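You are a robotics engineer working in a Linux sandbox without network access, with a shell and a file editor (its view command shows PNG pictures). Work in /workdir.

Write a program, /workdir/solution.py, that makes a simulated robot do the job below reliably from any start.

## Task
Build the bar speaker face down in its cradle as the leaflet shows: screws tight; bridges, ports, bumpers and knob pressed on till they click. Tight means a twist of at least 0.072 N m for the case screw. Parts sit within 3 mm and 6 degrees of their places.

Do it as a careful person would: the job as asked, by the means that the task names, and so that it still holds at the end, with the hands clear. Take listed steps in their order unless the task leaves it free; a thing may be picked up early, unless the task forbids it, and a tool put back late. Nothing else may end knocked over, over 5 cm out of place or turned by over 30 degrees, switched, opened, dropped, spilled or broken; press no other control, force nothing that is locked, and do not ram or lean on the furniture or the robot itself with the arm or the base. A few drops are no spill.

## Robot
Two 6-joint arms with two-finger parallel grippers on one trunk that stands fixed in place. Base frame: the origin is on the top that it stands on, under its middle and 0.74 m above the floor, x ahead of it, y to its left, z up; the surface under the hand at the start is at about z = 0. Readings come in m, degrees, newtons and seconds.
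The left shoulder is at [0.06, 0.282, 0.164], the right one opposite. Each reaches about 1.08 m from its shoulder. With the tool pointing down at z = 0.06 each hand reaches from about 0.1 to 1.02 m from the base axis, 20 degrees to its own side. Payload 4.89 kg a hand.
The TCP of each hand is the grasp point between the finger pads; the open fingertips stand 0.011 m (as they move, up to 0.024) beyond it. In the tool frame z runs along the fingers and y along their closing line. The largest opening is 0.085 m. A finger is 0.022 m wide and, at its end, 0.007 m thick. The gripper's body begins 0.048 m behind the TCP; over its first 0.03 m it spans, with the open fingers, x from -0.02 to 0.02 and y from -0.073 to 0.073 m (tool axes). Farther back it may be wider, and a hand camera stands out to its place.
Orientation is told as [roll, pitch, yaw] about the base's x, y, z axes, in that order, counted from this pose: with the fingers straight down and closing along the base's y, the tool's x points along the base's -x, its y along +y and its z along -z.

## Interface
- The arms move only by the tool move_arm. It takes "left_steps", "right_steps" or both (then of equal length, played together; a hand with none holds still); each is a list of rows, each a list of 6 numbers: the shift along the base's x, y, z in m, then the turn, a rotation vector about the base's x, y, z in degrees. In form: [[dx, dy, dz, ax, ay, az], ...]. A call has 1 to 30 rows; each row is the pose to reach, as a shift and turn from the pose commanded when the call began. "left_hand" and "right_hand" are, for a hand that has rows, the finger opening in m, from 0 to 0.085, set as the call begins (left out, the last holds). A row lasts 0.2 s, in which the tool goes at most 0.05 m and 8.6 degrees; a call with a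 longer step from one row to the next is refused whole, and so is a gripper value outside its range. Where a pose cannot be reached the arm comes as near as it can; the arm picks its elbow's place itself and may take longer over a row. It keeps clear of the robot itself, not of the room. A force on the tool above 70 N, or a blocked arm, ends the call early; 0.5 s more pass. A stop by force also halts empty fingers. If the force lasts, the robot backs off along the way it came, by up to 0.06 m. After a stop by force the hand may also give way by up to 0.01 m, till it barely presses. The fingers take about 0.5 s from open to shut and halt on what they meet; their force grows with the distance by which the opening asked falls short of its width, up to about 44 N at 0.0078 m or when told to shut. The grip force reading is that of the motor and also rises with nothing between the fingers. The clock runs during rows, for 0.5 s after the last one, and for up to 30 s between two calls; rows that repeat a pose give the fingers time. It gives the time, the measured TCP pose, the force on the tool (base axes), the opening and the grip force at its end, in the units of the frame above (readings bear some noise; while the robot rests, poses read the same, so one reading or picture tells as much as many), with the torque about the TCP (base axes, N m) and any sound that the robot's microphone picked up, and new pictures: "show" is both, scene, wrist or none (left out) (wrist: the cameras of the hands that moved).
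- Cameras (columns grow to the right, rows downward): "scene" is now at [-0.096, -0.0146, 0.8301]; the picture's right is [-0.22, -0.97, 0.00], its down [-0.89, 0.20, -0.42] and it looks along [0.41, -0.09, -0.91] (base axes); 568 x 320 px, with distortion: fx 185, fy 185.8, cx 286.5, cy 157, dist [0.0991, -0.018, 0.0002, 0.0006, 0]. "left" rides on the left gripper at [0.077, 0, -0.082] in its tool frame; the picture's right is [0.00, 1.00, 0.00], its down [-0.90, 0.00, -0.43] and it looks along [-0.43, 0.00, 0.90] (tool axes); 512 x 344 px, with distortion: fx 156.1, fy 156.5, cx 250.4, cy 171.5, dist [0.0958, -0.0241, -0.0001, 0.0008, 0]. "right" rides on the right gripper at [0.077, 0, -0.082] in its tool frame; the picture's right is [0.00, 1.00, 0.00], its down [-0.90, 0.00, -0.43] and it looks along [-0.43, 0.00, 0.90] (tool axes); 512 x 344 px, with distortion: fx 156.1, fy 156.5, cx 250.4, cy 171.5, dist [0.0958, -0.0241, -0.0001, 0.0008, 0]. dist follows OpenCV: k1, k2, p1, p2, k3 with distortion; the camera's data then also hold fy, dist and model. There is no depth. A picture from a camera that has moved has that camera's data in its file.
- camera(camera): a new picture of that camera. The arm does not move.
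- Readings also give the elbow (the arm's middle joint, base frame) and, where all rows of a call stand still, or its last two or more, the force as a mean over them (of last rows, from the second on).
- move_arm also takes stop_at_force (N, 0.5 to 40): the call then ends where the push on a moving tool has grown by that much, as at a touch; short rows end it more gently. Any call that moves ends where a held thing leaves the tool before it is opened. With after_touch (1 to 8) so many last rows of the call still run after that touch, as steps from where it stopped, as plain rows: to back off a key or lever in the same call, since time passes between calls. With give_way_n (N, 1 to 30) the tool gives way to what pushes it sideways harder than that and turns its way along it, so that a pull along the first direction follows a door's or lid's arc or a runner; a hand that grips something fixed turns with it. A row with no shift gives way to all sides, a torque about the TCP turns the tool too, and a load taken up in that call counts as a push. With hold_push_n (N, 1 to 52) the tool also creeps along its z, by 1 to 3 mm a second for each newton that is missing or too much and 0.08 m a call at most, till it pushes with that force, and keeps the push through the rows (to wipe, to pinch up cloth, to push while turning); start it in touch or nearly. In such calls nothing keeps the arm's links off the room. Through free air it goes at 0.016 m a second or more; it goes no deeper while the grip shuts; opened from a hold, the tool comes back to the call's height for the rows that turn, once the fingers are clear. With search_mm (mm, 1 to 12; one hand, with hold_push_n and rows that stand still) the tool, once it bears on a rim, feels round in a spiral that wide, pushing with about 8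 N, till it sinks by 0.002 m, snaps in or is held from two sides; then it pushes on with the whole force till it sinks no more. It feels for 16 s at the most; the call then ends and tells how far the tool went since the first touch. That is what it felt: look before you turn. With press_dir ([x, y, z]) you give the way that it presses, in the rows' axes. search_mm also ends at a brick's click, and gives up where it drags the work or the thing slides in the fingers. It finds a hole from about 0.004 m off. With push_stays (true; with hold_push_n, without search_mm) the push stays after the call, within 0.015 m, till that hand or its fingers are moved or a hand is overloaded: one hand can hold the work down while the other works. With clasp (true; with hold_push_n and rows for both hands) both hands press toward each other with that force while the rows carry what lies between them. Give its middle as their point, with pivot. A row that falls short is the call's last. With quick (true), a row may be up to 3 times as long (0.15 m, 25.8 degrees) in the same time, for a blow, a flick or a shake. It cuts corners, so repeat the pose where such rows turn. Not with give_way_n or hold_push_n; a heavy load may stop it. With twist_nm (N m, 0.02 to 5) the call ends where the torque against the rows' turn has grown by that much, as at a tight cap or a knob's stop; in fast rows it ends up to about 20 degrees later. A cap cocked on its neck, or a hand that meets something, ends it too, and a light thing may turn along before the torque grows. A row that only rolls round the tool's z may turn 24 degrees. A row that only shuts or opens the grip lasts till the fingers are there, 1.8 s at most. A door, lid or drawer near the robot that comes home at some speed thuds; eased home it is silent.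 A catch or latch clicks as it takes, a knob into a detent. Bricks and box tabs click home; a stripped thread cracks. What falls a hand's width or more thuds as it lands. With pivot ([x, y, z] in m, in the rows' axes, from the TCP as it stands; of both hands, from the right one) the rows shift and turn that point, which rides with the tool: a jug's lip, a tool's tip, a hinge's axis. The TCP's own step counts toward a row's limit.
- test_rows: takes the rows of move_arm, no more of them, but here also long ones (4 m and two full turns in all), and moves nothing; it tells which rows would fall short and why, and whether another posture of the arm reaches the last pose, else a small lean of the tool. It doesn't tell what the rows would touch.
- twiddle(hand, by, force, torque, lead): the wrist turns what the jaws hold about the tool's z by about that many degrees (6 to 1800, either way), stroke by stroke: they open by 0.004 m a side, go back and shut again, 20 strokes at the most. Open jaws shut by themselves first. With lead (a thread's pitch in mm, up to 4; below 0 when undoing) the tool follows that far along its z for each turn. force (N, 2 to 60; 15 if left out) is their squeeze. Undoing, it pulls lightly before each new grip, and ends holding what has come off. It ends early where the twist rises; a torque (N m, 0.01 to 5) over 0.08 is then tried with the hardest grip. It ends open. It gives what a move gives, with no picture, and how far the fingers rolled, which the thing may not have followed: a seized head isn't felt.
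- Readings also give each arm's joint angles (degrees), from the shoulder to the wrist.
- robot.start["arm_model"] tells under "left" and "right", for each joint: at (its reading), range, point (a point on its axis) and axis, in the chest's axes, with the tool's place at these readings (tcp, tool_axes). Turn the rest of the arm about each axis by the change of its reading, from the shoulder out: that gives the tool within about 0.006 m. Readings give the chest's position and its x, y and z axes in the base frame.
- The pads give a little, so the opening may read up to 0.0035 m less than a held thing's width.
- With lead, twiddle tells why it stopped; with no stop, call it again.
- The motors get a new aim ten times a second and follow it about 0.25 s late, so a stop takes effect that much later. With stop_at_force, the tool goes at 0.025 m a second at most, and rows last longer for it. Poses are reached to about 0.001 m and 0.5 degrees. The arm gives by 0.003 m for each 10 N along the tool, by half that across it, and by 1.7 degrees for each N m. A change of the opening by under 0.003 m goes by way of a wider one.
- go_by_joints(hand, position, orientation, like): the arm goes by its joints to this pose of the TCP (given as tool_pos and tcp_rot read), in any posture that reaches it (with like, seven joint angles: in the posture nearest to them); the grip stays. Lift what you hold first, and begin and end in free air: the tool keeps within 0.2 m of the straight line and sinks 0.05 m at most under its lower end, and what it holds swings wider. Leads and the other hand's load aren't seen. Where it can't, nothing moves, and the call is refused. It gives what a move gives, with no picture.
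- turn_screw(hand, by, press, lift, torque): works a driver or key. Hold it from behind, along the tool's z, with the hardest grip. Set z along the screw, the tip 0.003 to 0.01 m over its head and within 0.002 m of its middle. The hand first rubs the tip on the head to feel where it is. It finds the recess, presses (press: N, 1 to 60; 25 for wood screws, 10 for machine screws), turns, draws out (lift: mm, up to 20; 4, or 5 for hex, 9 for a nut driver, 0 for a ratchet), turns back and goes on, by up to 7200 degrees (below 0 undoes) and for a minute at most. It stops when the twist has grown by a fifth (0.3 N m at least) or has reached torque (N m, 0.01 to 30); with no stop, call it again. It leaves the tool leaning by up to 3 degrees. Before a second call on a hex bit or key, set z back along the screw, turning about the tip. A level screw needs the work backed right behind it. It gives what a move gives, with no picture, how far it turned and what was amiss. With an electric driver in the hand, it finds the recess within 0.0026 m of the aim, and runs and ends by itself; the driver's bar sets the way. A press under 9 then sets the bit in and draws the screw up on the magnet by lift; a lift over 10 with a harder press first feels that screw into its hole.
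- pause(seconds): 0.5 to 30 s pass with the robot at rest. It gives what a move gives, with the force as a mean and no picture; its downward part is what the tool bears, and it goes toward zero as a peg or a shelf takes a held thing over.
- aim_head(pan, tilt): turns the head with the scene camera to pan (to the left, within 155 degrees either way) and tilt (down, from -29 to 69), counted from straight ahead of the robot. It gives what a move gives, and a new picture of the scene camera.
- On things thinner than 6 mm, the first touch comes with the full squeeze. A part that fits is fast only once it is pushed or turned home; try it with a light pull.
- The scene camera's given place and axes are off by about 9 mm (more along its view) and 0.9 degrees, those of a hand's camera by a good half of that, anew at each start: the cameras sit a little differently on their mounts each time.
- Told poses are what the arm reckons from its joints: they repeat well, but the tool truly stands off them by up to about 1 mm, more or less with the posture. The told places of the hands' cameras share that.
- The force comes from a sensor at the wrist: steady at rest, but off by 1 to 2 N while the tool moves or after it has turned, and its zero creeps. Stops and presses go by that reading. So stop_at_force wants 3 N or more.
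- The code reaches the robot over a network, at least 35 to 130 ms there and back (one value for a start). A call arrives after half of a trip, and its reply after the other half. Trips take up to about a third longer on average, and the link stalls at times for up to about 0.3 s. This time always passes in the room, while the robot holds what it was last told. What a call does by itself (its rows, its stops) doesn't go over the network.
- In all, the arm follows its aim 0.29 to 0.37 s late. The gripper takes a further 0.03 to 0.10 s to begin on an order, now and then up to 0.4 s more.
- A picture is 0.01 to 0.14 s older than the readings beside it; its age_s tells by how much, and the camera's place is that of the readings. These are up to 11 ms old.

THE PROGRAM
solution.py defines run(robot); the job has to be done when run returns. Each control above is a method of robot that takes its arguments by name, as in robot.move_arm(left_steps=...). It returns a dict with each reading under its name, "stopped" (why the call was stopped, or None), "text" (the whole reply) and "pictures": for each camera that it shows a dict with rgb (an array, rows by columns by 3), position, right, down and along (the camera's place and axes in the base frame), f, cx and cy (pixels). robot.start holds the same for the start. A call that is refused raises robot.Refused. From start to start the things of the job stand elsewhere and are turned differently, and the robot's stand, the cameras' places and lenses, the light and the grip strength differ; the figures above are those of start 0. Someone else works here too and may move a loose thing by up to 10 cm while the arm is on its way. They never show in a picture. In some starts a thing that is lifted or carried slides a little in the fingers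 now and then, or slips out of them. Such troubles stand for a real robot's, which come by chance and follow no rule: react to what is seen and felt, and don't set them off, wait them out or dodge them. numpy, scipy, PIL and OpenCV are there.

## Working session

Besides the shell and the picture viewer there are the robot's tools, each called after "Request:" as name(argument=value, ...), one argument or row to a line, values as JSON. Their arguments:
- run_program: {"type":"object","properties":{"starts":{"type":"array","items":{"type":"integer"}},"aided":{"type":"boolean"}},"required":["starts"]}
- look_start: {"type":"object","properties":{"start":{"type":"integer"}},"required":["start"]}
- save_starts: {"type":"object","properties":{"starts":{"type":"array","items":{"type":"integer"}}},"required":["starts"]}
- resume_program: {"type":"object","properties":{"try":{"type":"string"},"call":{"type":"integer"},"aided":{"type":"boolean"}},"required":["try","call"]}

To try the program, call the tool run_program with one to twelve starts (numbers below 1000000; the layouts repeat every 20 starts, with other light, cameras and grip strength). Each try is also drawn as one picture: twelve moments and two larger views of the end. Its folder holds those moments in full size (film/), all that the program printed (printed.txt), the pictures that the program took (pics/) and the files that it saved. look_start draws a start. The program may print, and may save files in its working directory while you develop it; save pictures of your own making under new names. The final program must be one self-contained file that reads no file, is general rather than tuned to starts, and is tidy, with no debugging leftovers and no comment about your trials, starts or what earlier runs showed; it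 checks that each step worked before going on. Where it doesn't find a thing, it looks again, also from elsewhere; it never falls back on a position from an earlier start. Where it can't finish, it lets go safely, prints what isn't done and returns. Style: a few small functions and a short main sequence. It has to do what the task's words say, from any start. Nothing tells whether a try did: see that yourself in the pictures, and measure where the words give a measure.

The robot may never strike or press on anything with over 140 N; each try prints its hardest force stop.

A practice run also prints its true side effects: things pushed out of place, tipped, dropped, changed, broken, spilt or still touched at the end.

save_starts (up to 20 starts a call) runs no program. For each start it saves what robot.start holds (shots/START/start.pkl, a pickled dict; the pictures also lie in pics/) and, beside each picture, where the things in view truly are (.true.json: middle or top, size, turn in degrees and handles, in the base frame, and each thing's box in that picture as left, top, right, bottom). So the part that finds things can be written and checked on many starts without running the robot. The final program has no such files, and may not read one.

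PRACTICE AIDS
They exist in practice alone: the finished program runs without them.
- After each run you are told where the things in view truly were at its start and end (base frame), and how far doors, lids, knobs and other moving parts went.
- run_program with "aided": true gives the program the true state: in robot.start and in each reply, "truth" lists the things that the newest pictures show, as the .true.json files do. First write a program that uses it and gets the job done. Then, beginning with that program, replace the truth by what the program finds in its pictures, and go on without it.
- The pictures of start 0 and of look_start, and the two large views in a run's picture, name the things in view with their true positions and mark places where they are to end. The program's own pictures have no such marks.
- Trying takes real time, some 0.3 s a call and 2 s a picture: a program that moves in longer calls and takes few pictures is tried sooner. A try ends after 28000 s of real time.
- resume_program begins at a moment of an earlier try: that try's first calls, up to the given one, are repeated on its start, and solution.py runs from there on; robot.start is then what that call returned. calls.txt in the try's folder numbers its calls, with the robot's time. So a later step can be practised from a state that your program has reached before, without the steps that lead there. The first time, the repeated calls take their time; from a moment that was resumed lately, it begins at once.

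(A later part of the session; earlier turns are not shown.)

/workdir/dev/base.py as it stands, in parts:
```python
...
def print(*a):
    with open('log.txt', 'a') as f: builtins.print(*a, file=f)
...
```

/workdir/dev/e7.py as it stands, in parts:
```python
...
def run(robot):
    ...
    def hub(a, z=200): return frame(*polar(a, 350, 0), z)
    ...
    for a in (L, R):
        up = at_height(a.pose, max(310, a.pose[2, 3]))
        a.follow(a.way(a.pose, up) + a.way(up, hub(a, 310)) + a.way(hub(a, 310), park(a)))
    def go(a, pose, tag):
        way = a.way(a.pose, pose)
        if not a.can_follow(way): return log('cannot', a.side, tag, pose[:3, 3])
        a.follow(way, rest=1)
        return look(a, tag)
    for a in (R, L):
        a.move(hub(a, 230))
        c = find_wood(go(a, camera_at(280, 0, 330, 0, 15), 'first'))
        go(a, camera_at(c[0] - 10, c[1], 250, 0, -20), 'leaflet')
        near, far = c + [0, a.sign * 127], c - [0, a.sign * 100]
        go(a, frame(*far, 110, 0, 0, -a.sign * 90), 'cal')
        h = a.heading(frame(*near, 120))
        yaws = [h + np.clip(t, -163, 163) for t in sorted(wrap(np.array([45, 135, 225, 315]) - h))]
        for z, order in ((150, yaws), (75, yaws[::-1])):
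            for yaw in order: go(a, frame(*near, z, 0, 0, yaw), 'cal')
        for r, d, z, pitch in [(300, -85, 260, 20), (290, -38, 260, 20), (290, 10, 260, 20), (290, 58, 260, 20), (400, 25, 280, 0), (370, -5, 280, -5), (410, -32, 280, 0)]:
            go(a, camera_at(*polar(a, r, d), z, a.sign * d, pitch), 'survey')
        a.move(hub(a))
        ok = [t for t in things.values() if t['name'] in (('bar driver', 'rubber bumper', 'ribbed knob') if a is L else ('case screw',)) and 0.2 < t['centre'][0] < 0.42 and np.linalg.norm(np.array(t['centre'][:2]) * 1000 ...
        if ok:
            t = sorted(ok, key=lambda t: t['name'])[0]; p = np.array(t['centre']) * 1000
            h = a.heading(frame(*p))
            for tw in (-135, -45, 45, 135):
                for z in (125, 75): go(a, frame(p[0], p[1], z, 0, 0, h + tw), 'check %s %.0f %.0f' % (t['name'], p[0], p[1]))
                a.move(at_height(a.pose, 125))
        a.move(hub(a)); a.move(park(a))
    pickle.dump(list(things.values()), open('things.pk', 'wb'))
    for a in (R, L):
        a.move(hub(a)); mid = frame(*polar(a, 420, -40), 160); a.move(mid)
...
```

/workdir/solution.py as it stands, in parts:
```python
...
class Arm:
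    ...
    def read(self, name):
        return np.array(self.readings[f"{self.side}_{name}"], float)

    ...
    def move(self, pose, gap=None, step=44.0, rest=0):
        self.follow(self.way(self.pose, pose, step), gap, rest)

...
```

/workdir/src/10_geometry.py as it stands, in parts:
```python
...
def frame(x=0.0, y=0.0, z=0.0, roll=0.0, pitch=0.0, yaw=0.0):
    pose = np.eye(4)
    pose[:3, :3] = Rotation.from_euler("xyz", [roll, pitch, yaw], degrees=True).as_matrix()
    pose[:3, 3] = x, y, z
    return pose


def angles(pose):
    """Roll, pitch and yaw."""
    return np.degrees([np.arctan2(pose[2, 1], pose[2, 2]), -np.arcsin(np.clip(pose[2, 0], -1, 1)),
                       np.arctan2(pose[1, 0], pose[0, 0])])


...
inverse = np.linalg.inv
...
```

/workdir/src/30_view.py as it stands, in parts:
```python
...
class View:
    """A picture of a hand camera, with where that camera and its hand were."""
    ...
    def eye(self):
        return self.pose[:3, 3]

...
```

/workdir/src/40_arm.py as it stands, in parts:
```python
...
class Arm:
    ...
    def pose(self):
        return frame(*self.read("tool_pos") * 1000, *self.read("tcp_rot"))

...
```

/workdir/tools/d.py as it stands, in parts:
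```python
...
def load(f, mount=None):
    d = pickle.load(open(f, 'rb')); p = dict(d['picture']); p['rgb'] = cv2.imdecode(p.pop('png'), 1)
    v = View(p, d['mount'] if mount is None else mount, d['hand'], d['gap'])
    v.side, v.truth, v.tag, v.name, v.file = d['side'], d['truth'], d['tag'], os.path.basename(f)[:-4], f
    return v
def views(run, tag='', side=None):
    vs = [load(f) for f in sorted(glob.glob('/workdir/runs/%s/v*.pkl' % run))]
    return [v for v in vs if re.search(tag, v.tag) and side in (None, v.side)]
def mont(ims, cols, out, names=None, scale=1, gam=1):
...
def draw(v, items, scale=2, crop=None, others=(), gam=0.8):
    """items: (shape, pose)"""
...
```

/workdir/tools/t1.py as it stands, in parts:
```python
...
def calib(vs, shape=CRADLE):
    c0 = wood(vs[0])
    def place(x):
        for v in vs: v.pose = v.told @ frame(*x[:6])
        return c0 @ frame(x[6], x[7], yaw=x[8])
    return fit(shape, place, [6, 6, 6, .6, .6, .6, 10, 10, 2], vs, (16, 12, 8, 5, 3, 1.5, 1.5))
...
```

View /workdir/v/a.png

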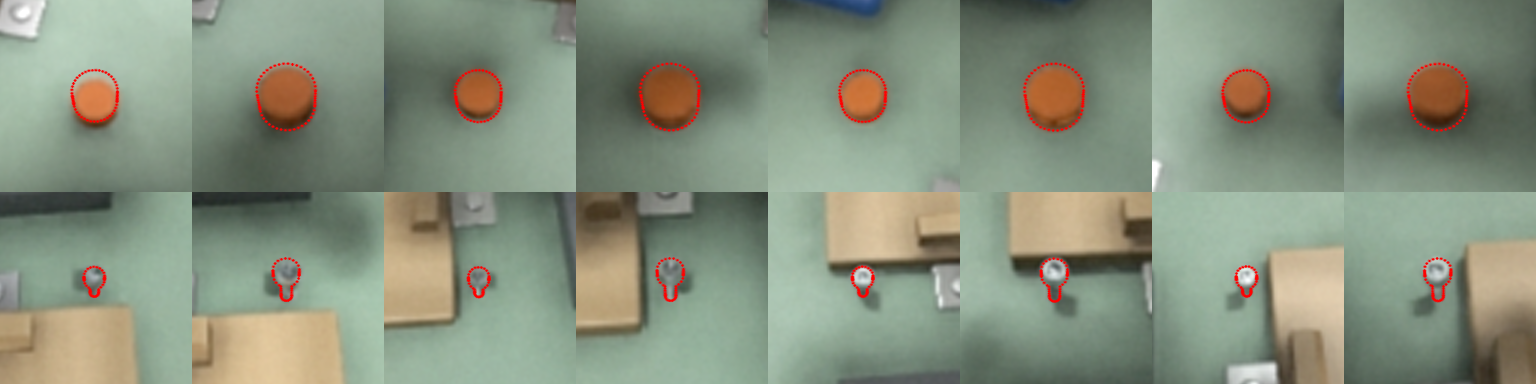

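```bash
cd /workdir && python - <<'E'
s=open('dev/e7.py').read()
i=s.index("    for a in (R, L):\n        a.move(hub(a)); mid")
s=s[:i]
s=s.replace("(('bar driver', 'rubber bumper', 'ribbed knob') if a is L else ('case screw',))","(('bar driver', 'rubber bumper', 'ribbed knob', 'bass port', 'sound board', 'blue cell pack', 'driver bridge', 'steel mesh disc') if a is L else ('case screw',))")
s=s.replace("t = sorted(ok, key=lambda t: t['name'])[0]; p","""ok = list({t['name']: t for t in ok}.values())
        for t in ok[:3]:
            p""")
open('dev/e8.py','w').write(s)
E
tail -14 dev/e8.py; cat src/10* src/20* src/30* src/40* dev/hook.py dev/e8.py > solution.py; df -h /workdir | tail -1; du -sh runs
```

```text
        for r, d, z, pitch in [(300, -85, 260, 20), (290, -38, 260, 20), (290, 10, 260, 20), (290, 58, 260, 20), (400, 25, 280, 0), (370, -5, 280, -5), (410, -32, 280, 0)]:
            go(a, camera_at(*polar(a, r, d), z, a.sign * d, pitch), 'survey')
        a.move(hub(a))
        ok = [t for t in things.values() if t['name'] in (('bar driver', 'rubber bumper', 'ribbed knob', 'bass port', 'sound board', 'blue cell pack', 'driver bridge', 'steel mesh disc') if a is L else ('case screw',)) and 0.2 < t['centre'][0] < 0.42 and np.linalg.norm(np.array(t['centre'][:2]) * 1000 - a.axis) > 280]
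        if ok:
            ok = list({t['name']: t for t in ok}.values())
        for t in ok[:3]:
            p = np.array(t['centre']) * 1000
            h = a.heading(frame(*p))
            for tw in (-135, -45, 45, 135):
                for z in (125, 75): go(a, frame(p[0], p[1], z, 0, 0, h + tw), 'check %s %.0f %.0f' % (t['name'], p[0], p[1]))
                a.move(at_height(a.pose, 125))
        a.move(hub(a)); a.move(park(a))
    pickle.dump(list(things.values()), open('things.pk', 'wb'))
/dev/vda        252G  1.9G   80G   3% /
495M	runs
```

Request:
run_program(
  starts=[0,1,22,3,4,5,6,7,8,9],
  aided=true,
)

```text
start 0: the program ran to its end; ended at 239 s after 204 calls; force stops 0; side effects: none; picture: runs/010_start0/film.png
truly, at the start (base frame, m): front housing middle [0.426, -0.1, 0.022], turned -91.0 degrees; steel mesh disc middle [0.181, -0.08, 0.003], turned -77.0 degrees; bar driver middle [0.211, 0.206, 0.012], turned 142.0 degrees; steel mesh disc middle [0.036, 0.235, 0.003], turned 91.0 degrees; bar driver middle [0.12, 0.016, 0.012], turned 86.0 degrees; blue cell pack middle [0.461, 0.122, 0.01], turned -80.0 degrees; sound board middle [0.351, 0.448, 0.024], turned -8.0 degrees; rear shell middle [0.424, -0.383, 0.019], turned 0.0 degrees; driver bridge middle [0.288, 0.344, 0.004], turned 59.0 degrees; driver bridge middle [0.584, 0.211, 0.004], turned -16.0 degrees; bass port middle [0.161, 0.093, 0.011], turned 3.0 degrees; rubber bumper middle [0.505, 0.244, 0.006], turned 114.0 degrees; bass port middle [0.31, 0.165, 0.011], turned 58.0 degrees; rubber bumper middle [0.381, 0.138, 0.006], turned 153.0 degrees; ribbed knob middle [0.404, 0.338, 0.008], turned 106.0 degrees; leaflet middle [0.623, -0.089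, 0.133], turned -88.0 degrees
truly, at the end (base frame, m): front housing middle [0.426, -0.1, 0.022], turned -91.0 degrees; steel mesh disc middle [0.181, -0.08, 0.003], turned -77.0 degrees; bar driver middle [0.211, 0.206, 0.012], turned 142.0 degrees; steel mesh disc middle [0.036, 0.235, 0.003], turned 91.0 degrees; bar driver middle [0.12, 0.016, 0.012], turned 86.0 degrees; blue cell pack middle [0.461, 0.122, 0.01], turned -80.0 degrees; sound board middle [0.351, 0.448, 0.024], turned -8.0 degrees; rear shell middle [0.424, -0.383, 0.019], turned 0.0 degrees; driver bridge middle [0.288, 0.344, 0.004], turned 59.0 degrees; driver bridge middle [0.584, 0.211, 0.004], turned -16.0 degrees; case screw middle [0.155, -0.582, 0.01], turned 60.0 degrees; bass port middle [0.161, 0.093, 0.011], turned 3.0 degrees; rubber bumper middle [0.505, 0.244, 0.006], turned 114.0 degrees; bass port middle [0.31, 0.165, 0.011], turned 58.0 degrees; rubber bumper middle [0.381, 0.138, 0.006], turned 153.0 degrees; ribbed knob middle [0.404, 0.338, 0.008], turned 106.0 degrees

start 1: the program ran to its end; ended at 232 s after 204 calls; force stops 0; side effects: none; picture: runs/010_start1/film.png
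truly, at the start (base frame, m): front housing middle [0.447, -0.067, 0.022], turned -90.0 degrees; steel mesh disc middle [0.148, 0.169, 0.003], turned 139.0 degrees; bar driver middle [0.346, 0.443, 0.012], turned -96.0 degrees; steel mesh disc middle [0.132, 0.285, 0.003], turned -19.0 degrees; bar driver middle [0.657, 0.248, 0.012], turned 95.0 degrees; blue cell pack middle [0.298, 0.197, 0.01], turned 84.0 degrees; sound board middle [0.368, 0.212, 0.024], turned -11.0 degrees; rear shell middle [0.37, -0.37, 0.019], turned 0.0 degrees; driver bridge middle [0.473, 0.177, 0.004], turned 129.0 degrees; driver bridge middle [0.217, 0.196, 0.004], turned -85.0 degrees; case screw middle [0.318, -0.483, 0.01], turned -7.0 degrees; bass port middle [0.232, 0.324, 0.011], turned 102.0 degrees; rubber bumper middle [0.384, 0.311, 0.006], turned 11.0 degrees; bass port middle [0.136, 0.031, 0.011], turned -107.0 degrees; rubber bumper middle [0.334, 0.338, 0.006], turned 109.0 degrees; ribbed knob middle [0.536, 0.263, 0.008], turned -14.0 degrees
truly, at the end (base frame, m): front housing middle [0.447, -0.067, 0.022], turned -90.0 degrees; steel mesh disc middle [0.148, 0.169, 0.003], turned 139.0 degrees; bar driver middle [0.346, 0.443, 0.012], turned -96.0 degrees; steel mesh disc middle [0.132, 0.285, 0.003], turned -19.0 degrees; bar driver middle [0.657, 0.248, 0.012], turned 95.0 degrees; blue cell pack middle [0.298, 0.197, 0.01], turned 84.0 degrees; sound board middle [0.368, 0.212, 0.024], turned -11.0 degrees; rear shell middle [0.37, -0.37, 0.019], turned 0.0 degrees; driver bridge middle [0.473, 0.177, 0.004], turned 129.0 degrees; driver bridge middle [0.217, 0.196, 0.004], turned -85.0 degrees; bass port middle [0.232, 0.324, 0.011], turned 102.0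 degrees; rubber bumper middle [0.384, 0.311, 0.006], turned 11.0 degrees; bass port middle [0.136, 0.031, 0.011], turned -107.0 degrees; rubber bumper middle [0.334, 0.338, 0.006], turned 109.0 degrees; ribbed knob middle [0.536, 0.263, 0.008], turned -14.0 degrees; screw block middle [0.24, -0.485, 0.009], turned -90.0 degrees

start 22: the program ran to its end; ended at 237 s after 204 calls; force stops 0; side effects: none; picture: runs/010_start22/film.png
truly, at the start (base frame, m): front housing middle [0.383, -0.15, 0.022], turned -97.0 degrees; steel mesh disc middle [0.106, 0.064, 0.003], turned -83.0 degrees; bar driver middle [0.086, -0.122, 0.012], turned 67.0 degrees; bar driver middle [0.239, 0.211, 0.012], turned -90.0 degrees; blue cell pack middle [0.342, 0.149, 0.01], turned -95.0 degrees; sound board middle [0.34, 0.259, 0.024], turned 174.0 degrees; rear shell middle [0.382, -0.446, 0.019], turned 180.0 degrees; driver bridge middle [0.629, 0.149, 0.004], turned -132.0 degrees; driver bridge middle [0.477, 0.161, 0.004], turned 110.0 degrees; bass port middle [0.183, 0.392, 0.011], turned -98.0 degrees; rubber bumper middle [0.255, 0.307, 0.006], turned 166.0 degrees; bass port middle [0.07, 0.2, 0.011], turned 37.0 degrees; rubber bumper middle [0.28, 0.118, 0.006], turned -142.0 degrees; ribbed knob middle [0.245, 0.38, 0.008], turned 32.0 degrees; leaflet middle [0.57, -0.141, 0.133], turned -93.0 degrees; cross screwdriver middle [0.343, -0.552, 0.015], turned 13.0 degrees
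truly, at the end (base frame, m): front housing middle [0.383, -0.15, 0.022], turned -97.0 degrees; steel mesh disc middle [0.106, 0.064, 0.003], turned -83.0 degrees; bar driver middle [0.086, -0.122, 0.012], turned 67.0 degrees; steel mesh disc middle [0.091, 0.297, 0.003], turned -134.0 degrees; bar driver middle [0.239, 0.211, 0.012], turned -90.0 degrees; blue cell pack middle [0.342, 0.149, 0.01], turned -95.0 degrees; sound board middle [0.34, 0.259, 0.024], turned 174.0 degrees; rear shell middle [0.382, -0.446, 0.019], turned 180.0 degrees; driver bridge middle [0.629, 0.149, 0.004], turned -132.0 degrees; driver bridge middle [0.477, 0.161, 0.004], turned 110.0 degrees; bass port middle [0.183, 0.392, 0.011], turned -98.0 degrees; rubber bumper middle [0.255, 0.307, 0.006], turned 166.0 degrees; bass port middle [0.07, 0.2, 0.011], turned 37.0 degrees; rubber bumper middle [0.28, 0.118, 0.006], turned -142.0 degrees; ribbed knob middle [0.245, 0.38, 0.008], turned 32.0 degrees; screw block middle [0.19, -0.535, 0.009], turned -90.0 degrees

start 3: the program ran to its end; ended at 236 s after 203 calls; force stops 0; side effects: none; picture: runs/010_start3/film.png
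truly, at the start (base frame, m): front housing middle [0.434, -0.021, 0.022], turned 94.0 degrees; bar driver middle [0.379, 0.346, 0.012], turned -157.0 degrees; steel mesh disc middle [0.02, 0.19, 0.003], turned -81.0 degrees; bar driver middle [0.158, 0.125, 0.012], turned 143.0 degrees; blue cell pack middle [0.584, 0.315, 0.01], turned 87.0 degrees; sound board middle [0.411, 0.229, 0.024], turned -152.0 degrees; rear shell middle [0.403, -0.258, 0.019], turned 0.0 degrees; driver bridge middle [0.454, 0.458, 0.004], turned 46.0 degrees; driver bridge middle [0.56, 0.435, 0.004], turned 89.0 degrees; rubber bumper middle [0.318, 0.57, 0.006], turned -71.0 degrees; bass port middle [0.273, 0.261, 0.011], turned -180.0 degrees; ribbed knob middle [0.195, 0.204, 0.008], turned 77.0 degrees; leaflet middle [0.629, 0.02, 0.133], turned -90.0 degrees; cross screwdriver middle [0.461, -0.379, 0.015], turned -25.0 degrees
truly, at the end (base frame, m): front housing middle [0.434, -0.021, 0.022], turned 94.0 degrees; steel mesh disc middle [0.214, 0.387, 0.003], turned 63.0 degrees; bar driver middle [0.379, 0.346, 0.012], turned -157.0 degrees; steel mesh disc middle [0.02, 0.19, 0.003], turned -81.0 degrees; bar driver middle [0.158, 0.125, 0.012], turned 143.0 degrees; blue cell pack middle [0.584, 0.315, 0.01], turned 87.0 degrees; sound board middle [0.411, 0.229, 0.024], turned -152.0 degrees; rear shell middle [0.403, -0.258, 0.019], turned 0.0 degrees; driver bridge middle [0.454, 0.458, 0.004], turned 46.0 degrees; driver bridge middle [0.56, 0.435, 0.004], turned 89.0 degrees; bass port middle [0.258, 0.505, 0.011], turned -164.0 degrees; rubber bumper middle [0.318, 0.57, 0.006], turned -71.0 degrees; bass port middle [0.273, 0.261, 0.011], turned -180.0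 degrees; rubber bumper middle [0.114, 0.284, 0.006], turned -99.0 degrees; ribbed knob middle [0.195, 0.204, 0.008], turned 77.0 degrees; medium coil middle [0.28, -0.875, 0.011], turned -90.0 degrees

start 4: the program ran to its end; ended at 221 s after 203 calls; force stops 0; side effects: none; picture: runs/010_start4/film.png
truly, at the start (base frame, m): front housing middle [0.422, 0.013, 0.022], turned -90.0 degrees; steel mesh disc middle [0.157, 0.232, 0.003], turned 58.0 degrees; bar driver middle [0.15, 0.062, 0.012], turned -22.0 degrees; steel mesh disc middle [0.223, 0.581, 0.003], turned 87.0 degrees; bar driver middle [0.553, 0.564, 0.012], turned 63.0 degrees; blue cell pack middle [0.468, 0.424, 0.01], turned -81.0 degrees; sound board middle [0.282, 0.316, 0.024], turned -114.0 degrees; rear shell middle [0.46, -0.244, 0.019], turned -177.0 degrees; driver bridge middle [0.497, 0.321, 0.004], turned 19.0 degrees; driver bridge middle [0.38, 0.513, 0.004], turned 129.0 degrees; case screw middle [0.231, -0.151, 0.01], turned -74.0 degrees; case screw middle [0.226, -0.406, 0.01], turned 21.0 degrees; case screw middle [0.252, -0.235, 0.01], turned -77.0 degrees; bass port middle [0.13, 0.305, 0.011], turned 48.0 degrees; rubber bumper middle [0.378, 0.289, 0.006], turned 64.0 degrees; bass port middle [0.291, 0.531, 0.011], turned -99.0 degrees
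truly, at the end (base frame, m): front housing middle [0.422, 0.013, 0.022], turned -90.0 degrees; steel mesh disc middle [0.157, 0.232, 0.003], turned 58.0 degrees; bar driver middle [0.15, 0.062, 0.012], turned -22.0 degrees; bar driver middle [0.553, 0.564, 0.012], turned 63.0 degrees; blue cell pack middle [0.468, 0.424, 0.01], turned -81.0 degrees; sound board middle [0.282, 0.316, 0.024], turned -114.0 degrees; rear shell middle [0.46, -0.244, 0.019], turned -177.0 degrees; driver bridge middle [0.497, 0.321, 0.004], turned 19.0 degrees; driver bridge middle [0.38, 0.513, 0.004], turned 129.0 degrees; bass port middle [0.13, 0.305, 0.011], turned 48.0 degrees; rubber bumper middle [0.378, 0.289, 0.006], turned 64.0 degrees; bass port middle [0.291, 0.531, 0.011], turned -99.0 degrees; rubber bumper middle [0.41, 0.333, 0.006], turned -171.0 degrees; ribbed knob middle [0.579, 0.431, 0.008], turned -24.0 degrees; medium coil middle [0.28, -0.825, 0.011], turned -90.0 degrees; large coil middle [0.28, -0.9, 0.014], turned -90.0 degrees

start 5: the program ran to its end; ended at 196 s after 175 calls; force stops 0; side effects: none; picture: runs/010_start5/film.png
truly, at the start (base frame, m): front housing middle [0.439, -0.038, 0.022], turned -90.0 degrees; steel mesh disc middle [0.132, 0.24, 0.003], turned -69.0 degrees; bar driver middle [0.575, 0.345, 0.012], turned 106.0 degrees; steel mesh disc middle [0.235, 0.242, 0.003], turned 115.0 degrees; bar driver middle [0.386, 0.339, 0.012], turned -46.0 degrees; blue cell pack middle [0.096, 0.044, 0.01], turned 1.0 degrees; sound board middle [0.556, 0.481, 0.024], turned 80.0 degrees; rear shell middle [0.472, -0.305, 0.019], turned 0.0 degrees; driver bridge middle [0.393, 0.228, 0.004], turned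 156.0 degrees; driver bridge middle [0.515, 0.263, 0.004], turned -90.0 degrees; case screw middle [0.508, -0.237, 0.01], turned -115.0 degrees; bass port middle [0.31, 0.428, 0.011], turned -130.0 degrees; rubber bumper middle [0.485, 0.412, 0.006], turned 154.0 degrees; ribbed knob middle [0.468, 0.333, 0.008], turned 39.0 degrees; leaflet middle [0.629, -0.03, 0.133], turned -90.0 degrees
truly, at the end (base frame, m): front housing middle [0.439, -0.038, 0.022], turned -90.0 degrees; steel mesh disc middle [0.132, 0.24, 0.003], turned -69.0 degrees; bar driver middle [0.575, 0.345, 0.012], turned 106.0 degrees; steel mesh disc middle [0.235, 0.242, 0.003], turned 115.0 degrees; bar driver middle [0.378, 0.431, 0.012], turned -46.0 degrees; blue cell pack middle [0.096, 0.044, 0.01], turned 1.0 degrees; sound board middle [0.556, 0.481, 0.024], turned 80.0 degrees; rear shell middle [0.472, -0.305, 0.019], turned 0.0 degrees; driver bridge middle [0.393, 0.228, 0.004], turned 156.0 degrees; driver bridge middle [0.515, 0.263, 0.004], turned -90.0 degrees; bass port middle [0.31, 0.428, 0.011], turned -130.0 degrees; rubber bumper middle [0.22, 0.359, 0.006], turned -104.0 degrees; bass port middle [0.235, 0.415, 0.011], turned 45.0 degrees; rubber bumper middle [0.485, 0.412, 0.006], turned 154.0 degrees; ribbed knob middle [0.468, 0.333, 0.008], turned 39.0 degrees; medium coil middle [0.28, -0.925, 0.011], turned -90.0 degrees

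start 6: the program ran to its end; ended at 239 s after 203 calls; force stops 0; side effects: none; picture: runs/010_start6/film.png
truly, at the start (base frame, m): front housing middle [0.416, -0.144, 0.022], turned -89.0 degrees; steel mesh disc middle [0.072, -0.101, 0.003], turned 101.0 degrees; bar driver middle [0.415, 0.197, 0.012], turned -11.0 degrees; steel mesh disc middle [0.544, 0.13, 0.003], turned -77.0 degrees; bar driver middle [0.211, 0.128, 0.012], turned -8.0 degrees; blue cell pack middle [0.518, 0.334, 0.01], turned 103.0 degrees; sound board middle [0.416, 0.377, 0.024], turned -28.0 degrees; rear shell middle [0.343, -0.433, 0.019], turned -5.0 degrees; driver bridge middle [0.111, 0.032, 0.004], turned 55.0 degrees; driver bridge middle [0.585, 0.213, 0.004], turned -162.0 degrees; case screw middle [0.274, -0.574, 0.01], turned -21.0 degrees; case screw middle [0.294, -0.351, 0.01], turned -43.0 degrees; bass port middle [0.297, 0.148, 0.011], turned 127.0 degrees; rubber bumper middle [0.331, 0.07, 0.006], turned 90.0 degrees; bass port middle [0.102, 0.243, 0.011], turned -86.0 degrees; rubber bumper middle [0.379, 0.299, 0.006], turned -77.0 degrees
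truly, at the end (base frame, m): front housing middle [0.416, -0.144, 0.022], turned -89.0 degrees; steel mesh disc middle [0.072, -0.101, 0.003], turned 101.0 degrees; bar driver middle [0.415, 0.197, 0.012], turned -11.0 degrees; steel mesh disc middle [0.544, 0.13, 0.003], turned -77.0 degrees; bar driver middle [0.211, 0.128, 0.012], turned -8.0 degrees; blue cell pack middle [0.518, 0.334, 0.01], turned 103.0 degrees; sound board middle [0.416, 0.377, 0.024], turned -28.0 degrees; rear shell middle [0.343, -0.433, 0.019], turned -5.0 degrees; driver bridge middle [0.111, 0.032, 0.004], turned 55.0 degrees; driver bridge middle [0.585, 0.213, 0.004], turned -162.0 degrees; case screw middle [0.274, -0.574, 0.01], turned -21.0 degrees; bass port middle [0.297, 0.148, 0.011], turned 127.0 degrees; rubber bumper middle [0.331, 0.07, 0.006], turned 90.0 degrees; bass port middle [0.102, 0.243, 0.011], turned -86.0 degrees; rubber bumper middle [0.379, 0.299, 0.006], turned -77.0 degrees; ribbed knob middle [0.382, 0.082, 0.008], turned 1.0 degrees

start 7: the program ran to its end; ended at 241 s after 203 calls; force stops 0; side effects: none; picture: runs/010_start7/film.png
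truly, at the start (base frame, m): front housing middle [0.45, 0.078, 0.022], turned -84.0 degrees; steel mesh disc middle [0.317, 0.401, 0.003], turned 162.0 degrees; bar driver middle [0.097, 0.162, 0.012], turned 17.0 degrees; steel mesh disc middle [0.295, 0.505, 0.003], turned -60.0 degrees; bar driver middle [0.219, 0.399, 0.012], turned -35.0 degrees; blue cell pack middle [0.459, 0.618, 0.01], turned 33.0 degrees; sound board middle [0.506, 0.528, 0.024], turned -113.0 degrees; rear shell middle [0.37, -0.17, 0.019], turned 0.0 degrees; driver bridge middle [0.455, 0.323, 0.004], turned -160.0 degrees; driver bridge middle [0.208, 0.654, 0.004], turned 139.0 degrees; case screw middle [0.342, -0.4, 0.01], turned 168.0 degrees; bass port middle [0.556, 0.387, 0.011], turned 27.0 degrees; rubber bumper middle [0.413, 0.396, 0.006], turned 42.0 degrees; bass port middle [0.372, 0.325, 0.011], turned 174.0 degrees; rubber bumper middle [0.209, 0.51, 0.006], turned -147.0 degrees; ribbed knob middle [0.558, 0.456, 0.008], turned -138.0 degrees
truly, at the end (base frame, m): front housing middle [0.45, 0.078, 0.022], turned -84.0 degrees; steel mesh disc middle [0.317, 0.401, 0.003], turned 162.0 degrees; bar driver middle [0.097, 0.162, 0.012], turned 17.0 degrees; steel mesh disc middle [0.295, 0.505, 0.003], turned -60.0 degrees; bar driver middle [0.219, 0.399, 0.012], turned -35.0 degrees; blue cell pack middle [0.459, 0.618, 0.01], turned 33.0 degrees; sound board middle [0.506, 0.528, 0.024], turned -113.0 degrees; rear shell middle [0.37, -0.17, 0.019], turned 0.0 degrees; driver bridge middle [0.455, 0.323, 0.004], turned -160.0 degrees; driver bridge middle [0.208, 0.654, 0.004], turned 139.0 degrees; bass port middle [0.556, 0.387, 0.011], turned 27.0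 degrees; rubber bumper middle [0.413, 0.396, 0.006], turned 42.0 degrees; bass port middle [0.372, 0.325, 0.011], turned 174.0 degrees; ribbed knob middle [0.558, 0.456, 0.008], turned -138.0 degrees; medium coil middle [0.28, -0.775, 0.011], turned -90.0 degrees; large coil middle [0.28, -0.85, 0.014], turned -90.0 degrees

start 8: the program ran to its end; ended at 197 s after 174 calls; force stops 0; side effects: none; picture: runs/010_start8/film.png
truly, at the start (base frame, m): front housing middle [0.44, 0.126, 0.022], turned -90.0 degrees; steel mesh disc middle [0.173, 0.335, 0.003], turned 92.0 degrees; bar driver middle [0.173, 0.495, 0.012], turned 45.0 degrees; steel mesh disc middle [0.175, 0.073, 0.003], turned -64.0 degrees; bar driver middle [0.276, 0.407, 0.012], turned -89.0 degrees; blue cell pack middle [0.191, 0.616, 0.01], turned 19.0 degrees; sound board middle [0.441, 0.531, 0.024], turned 0.0 degrees; rear shell middle [0.37, -0.192, 0.019], turned 1.0 degrees; driver bridge middle [0.517, 0.384, 0.004], turned 20.0 degrees; driver bridge middle [0.535, 0.586, 0.004], turned 141.0 degrees; case screw middle [0.391, -0.105, 0.01], turned -97.0 degrees; case screw middle [0.329, -0.369, 0.01], turned -86.0 degrees; case screw middle [0.361, -0.093, 0.01], turned 114.0 degrees; bass port middle [0.252, 0.521, 0.011], turned 119.0 degrees; rubber bumper middle [0.288, 0.584, 0.006], turned 166.0 degrees; bass port middle [0.507, 0.478, 0.011], turned -160.0 degrees
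truly, at the end (base frame, m): front housing middle [0.44, 0.126, 0.022], turned -90.0 degrees; steel mesh disc middle [0.173, 0.335, 0.003], turned 92.0 degrees; bar driver middle [0.173, 0.495, 0.012], turned 45.0 degrees; steel mesh disc middle [0.175, 0.073, 0.003], turned -64.0 degrees; bar driver middle [0.276, 0.407, 0.012], turned -89.0 degrees; blue cell pack middle [0.191, 0.616, 0.01], turned 19.0 degrees; sound board middle [0.441, 0.531, 0.024], turned 0.0 degrees; rear shell middle [0.37, -0.192, 0.019], turned 1.0 degrees; driver bridge middle [0.517, 0.384, 0.004], turned 20.0 degrees; driver bridge middle [0.535, 0.586, 0.004], turned 141.0 degrees; bass port middle [0.252, 0.521, 0.011], turned 119.0 degrees; rubber bumper middle [0.288, 0.584, 0.006], turned 166.0 degrees; bass port middle [0.507, 0.478, 0.011], turned -160.0 degrees; rubber bumper middle [0.322, 0.662, 0.006], turned -87.0 degrees; ribbed knob middle [0.619, 0.411, 0.008], turned 80.0 degrees; medium coil middle [0.28, -0.775, 0.011], turned -90.0 degrees

start 9: the program ran to its end; ended at 273 s after 231 calls; force stops 0; side effects: none; picture: runs/010_start9/film.png
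truly, at the start (base frame, m): front housing middle [0.435, 0.107, 0.022], turned -101.0 degrees; steel mesh disc middle [0.146, 0.057, 0.003], turned 0.0 degrees; bar driver middle [0.195, 0.535, 0.012], turned 110.0 degrees; steel mesh disc middle [0.349, 0.328, 0.003], turned 10.0 degrees; bar driver middle [0.381, 0.609, 0.012], turned 59.0 degrees; blue cell pack middle [0.1, 0.144, 0.01], turned 31.0 degrees; sound board middle [0.2, 0.45, 0.024], turned -87.0 degrees; rear shell middle [0.364, -0.23, 0.019], turned 1.0 degrees; driver bridge middle [0.325, 0.399, 0.004], turned 171.0 degrees; driver bridge middle [0.587, 0.352, 0.004], turned 44.0 degrees; case screw middle [0.466, -0.15, 0.01], turned -22.0 degrees; case screw middle [0.37, -0.129, 0.01], turned -31.0 degrees; case screw middle [0.399, -0.098, 0.01], turned -176.0 degrees; bass port middle [0.177, 0.359, 0.011], turned -12.0 degrees; rubber bumper middle [0.445, 0.371, 0.006], turned 143.0 degrees; bass port middle [0.116, 0.256, 0.011], turned -122.0 degrees
truly, at the end (base frame, m): front housing middle [0.435, 0.107, 0.022], turned -101.0 degrees; steel mesh disc middle [0.146, 0.057, 0.003], turned 0.0 degrees; bar driver middle [0.195, 0.535, 0.012], turned 110.0 degrees; steel mesh disc middle [0.349, 0.328, 0.003], turned 10.0 degrees; bar driver middle [0.381, 0.609, 0.012], turned 59.0 degrees; blue cell pack middle [0.1, 0.144, 0.01], turned 31.0 degrees; sound board middle [0.2, 0.45, 0.024], turned -87.0 degrees; rear shell middle [0.364, -0.23, 0.019], turned 1.0 degrees; driver bridge middle [0.325, 0.399, 0.004], turned 171.0 degrees; driver bridge middle [0.587, 0.352, 0.004], turned 44.0 degrees; bass port middle [0.177, 0.359, 0.011], turned -12.0 degrees; rubber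 bumper middle [0.445, 0.371, 0.006], turned 143.0 degrees; bass port middle [0.116, 0.256, 0.011], turned -122.0 degrees; rubber bumper middle [0.275, 0.529, 0.006], turned -35.0 degrees; ribbed knob middle [0.412, 0.438, 0.008], turned -147.0 degrees; medium coil middle [0.28, -0.825, 0.011], turned -90.0 degrees
```

```bash
cd /workdir/tools && cat >> d.py <<'E'
S10 = [0, 1, 22, 3, 4, 5, 6, 7, 8, 9]
def cviews(s, tag='', side=None):
    cal = pickle.load(open('/workdir/dev/cal10.pkl', 'rb'))
    return [load(v.file, cal[s, v.side][0]) for v in views('010_start%d' % s, tag, side)]
def oldview(name, run='004_start0'):
    p = pickle.load(open('/workdir/runs/%s/%s.pkl' % (run, name), 'rb'))
    cal = pickle.load(open('/workdir/dev/cal10.pkl', 'rb'))
    v = View(p, cal[0, p['cam']][0], np.eye(4), 85)
    ref = views('010_start0', 'first', p['cam'])[0]
    v.hand = v.told @ inverse(ref.told) @ ref.hand; v.name = name
    return v
def truths(s): return pickle.load(open('/workdir/runs/010_start%d/things.pk' % s, 'rb'))
E
cat > t3.py <<'E'
from t1 import *
out = {}
for s in S10:
    for side in ('left', 'right'):
        vs = views('010_start%d' % s, 'first|cal', side)
        f = calib(vs); out[s, side] = frame(*f.values[:6]), f.pose
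        print(s, side, len(vs), f.values[:6], f.pose[:2, 3], angles(f.pose)[2].round(2), 'sup %.2f' % f.support, f.count)
pickle.dump(out, open('../dev/cal10.pkl', 'wb'))
ims=[];names=[]
T=truths(0)
for n,k in [('bumper','bumper'),('knob','knob'),('port','port'),('screw','case screw'),('driver','bar driver'),('mesh','mesh'),('bridge','bridge'),('board','board'),('boardb','board'),('boardc','board')]:
    for i in (0,1):
        v=oldview('part_%s%d'%(n,i))
        t=min([t for t in T if k in t['name']],key=lambda t:np.linalg.norm(np.array(t['centre'])*1000-v.eye))
        c=np.array(t['centre'])*1000; d=np.linalg.norm(c-v.eye); r=int(max(t['size'])*1000*0.8/d*170)
        ims.append(draw(v,[],150/r,(c,r))); names.append('%s d%.0f el%.0f'%(n,d,np.degrees(np.arcsin((v.eye[2]-c[2])/d))))
mont(ims,5,'a',names)
E
python t3.py; cat ../runs/010_*/log.txt | cut -d' ' -f3- | sort | uniq -c
```

```text
0 left 10 [-4.68 -3.45  5.36  0.04  0.36 -0.09] [291.38 -80.08] -90.03 sup 0.94 601
0 right 10 [ 1.53  2.33 -4.56 -0.63 -0.15 -0.35] [290.83 -79.75] -90.07 sup 0.95 702
1 left 10 [ -0.98   6.05 -12.72   0.32   0.22  -0.05] [292.   -79.86] -89.98 sup 0.94 655
1 right 10 [-2.64  6.45  4.86 -0.18  0.35  0.08] [290.55 -79.71] -90.04 sup 0.95 604
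22 left 10 [ 2.06 -0.8  -4.02  0.24  0.47  0.29] [ 239.96 -128.05] -89.98 sup 0.89 752
22 right 10 [ 0.17 -1.21 -3.18  0.28  0.12  0.13] [ 238.92 -129.11] -89.89 sup 0.92 736
3 left 10 [ 0.31  4.7   3.66 -0.53 -0.15  0.08] [289.24  21.28] -90.01 sup 0.96 613
3 right 10 [ 0.55  2.91 13.74 -0.   -0.36 -0.33] [288.68  19.48] -89.98 sup 0.96 581
4 left 10 [  0.86   1.08 -10.43   0.09   0.17  -0.65] [288.1   71.37] -89.99 sup 0.91 669
4 right 10 [-0.89 -1.41  1.1   0.03 -0.42 -0.03] [290.08  69.79] -90.0 sup 0.97 610
5 left 10 [-2.76  2.56 -3.47  0.29  0.15  0.06] [291.82 -29.58] -90.0 sup 0.94 642
5 right 10 [-1.62 -2.01  0.96 -0.13  0.21  0.04] [289.86 -29.67] -90.03 sup 0.95 626
6 left 10 [ 1.72  2.67  3.92 -0.49  0.2   0.34] [ 240.51 -131.03] -90.08 sup 0.94 651
6 right 10 [-2.07 -0.42 -5.97 -0.08  0.08 -0.62] [ 238.96 -129.46] -89.95 sup 0.94 656
7 left 10 [ 3.23  4.09 -0.    0.02  0.03 -0.74] [288.35 121.2 ] -90.04 sup 0.93 642
7 right 10 [ 5.46  0.56  2.61 -0.14  0.17  0.34] [289.27 119.92] -90.03 sup 0.93 663
8 left 10 [-0.46  3.55  0.82  0.13  0.58  0.33] [289.86 121.66] -90.04 sup 0.93 632
8 right 10 [ 2.74  1.09  6.15 -0.35 -0.38  0.07] [289.93 119.4 ] -90.07 sup 0.95 592
9 left 10 [-0.98  6.58  4.08 -0.29  0.76  0.09] [288.37  69.6 ] -89.95 sup 0.93 617
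9 right 10 [ 2.3  -4.38 -9.81 -0.41  0.1   0.16] [290.21  70.06] -90.02 sup 0.96 760cat: '../runs/010_*/log.txt': No such file or directory
```

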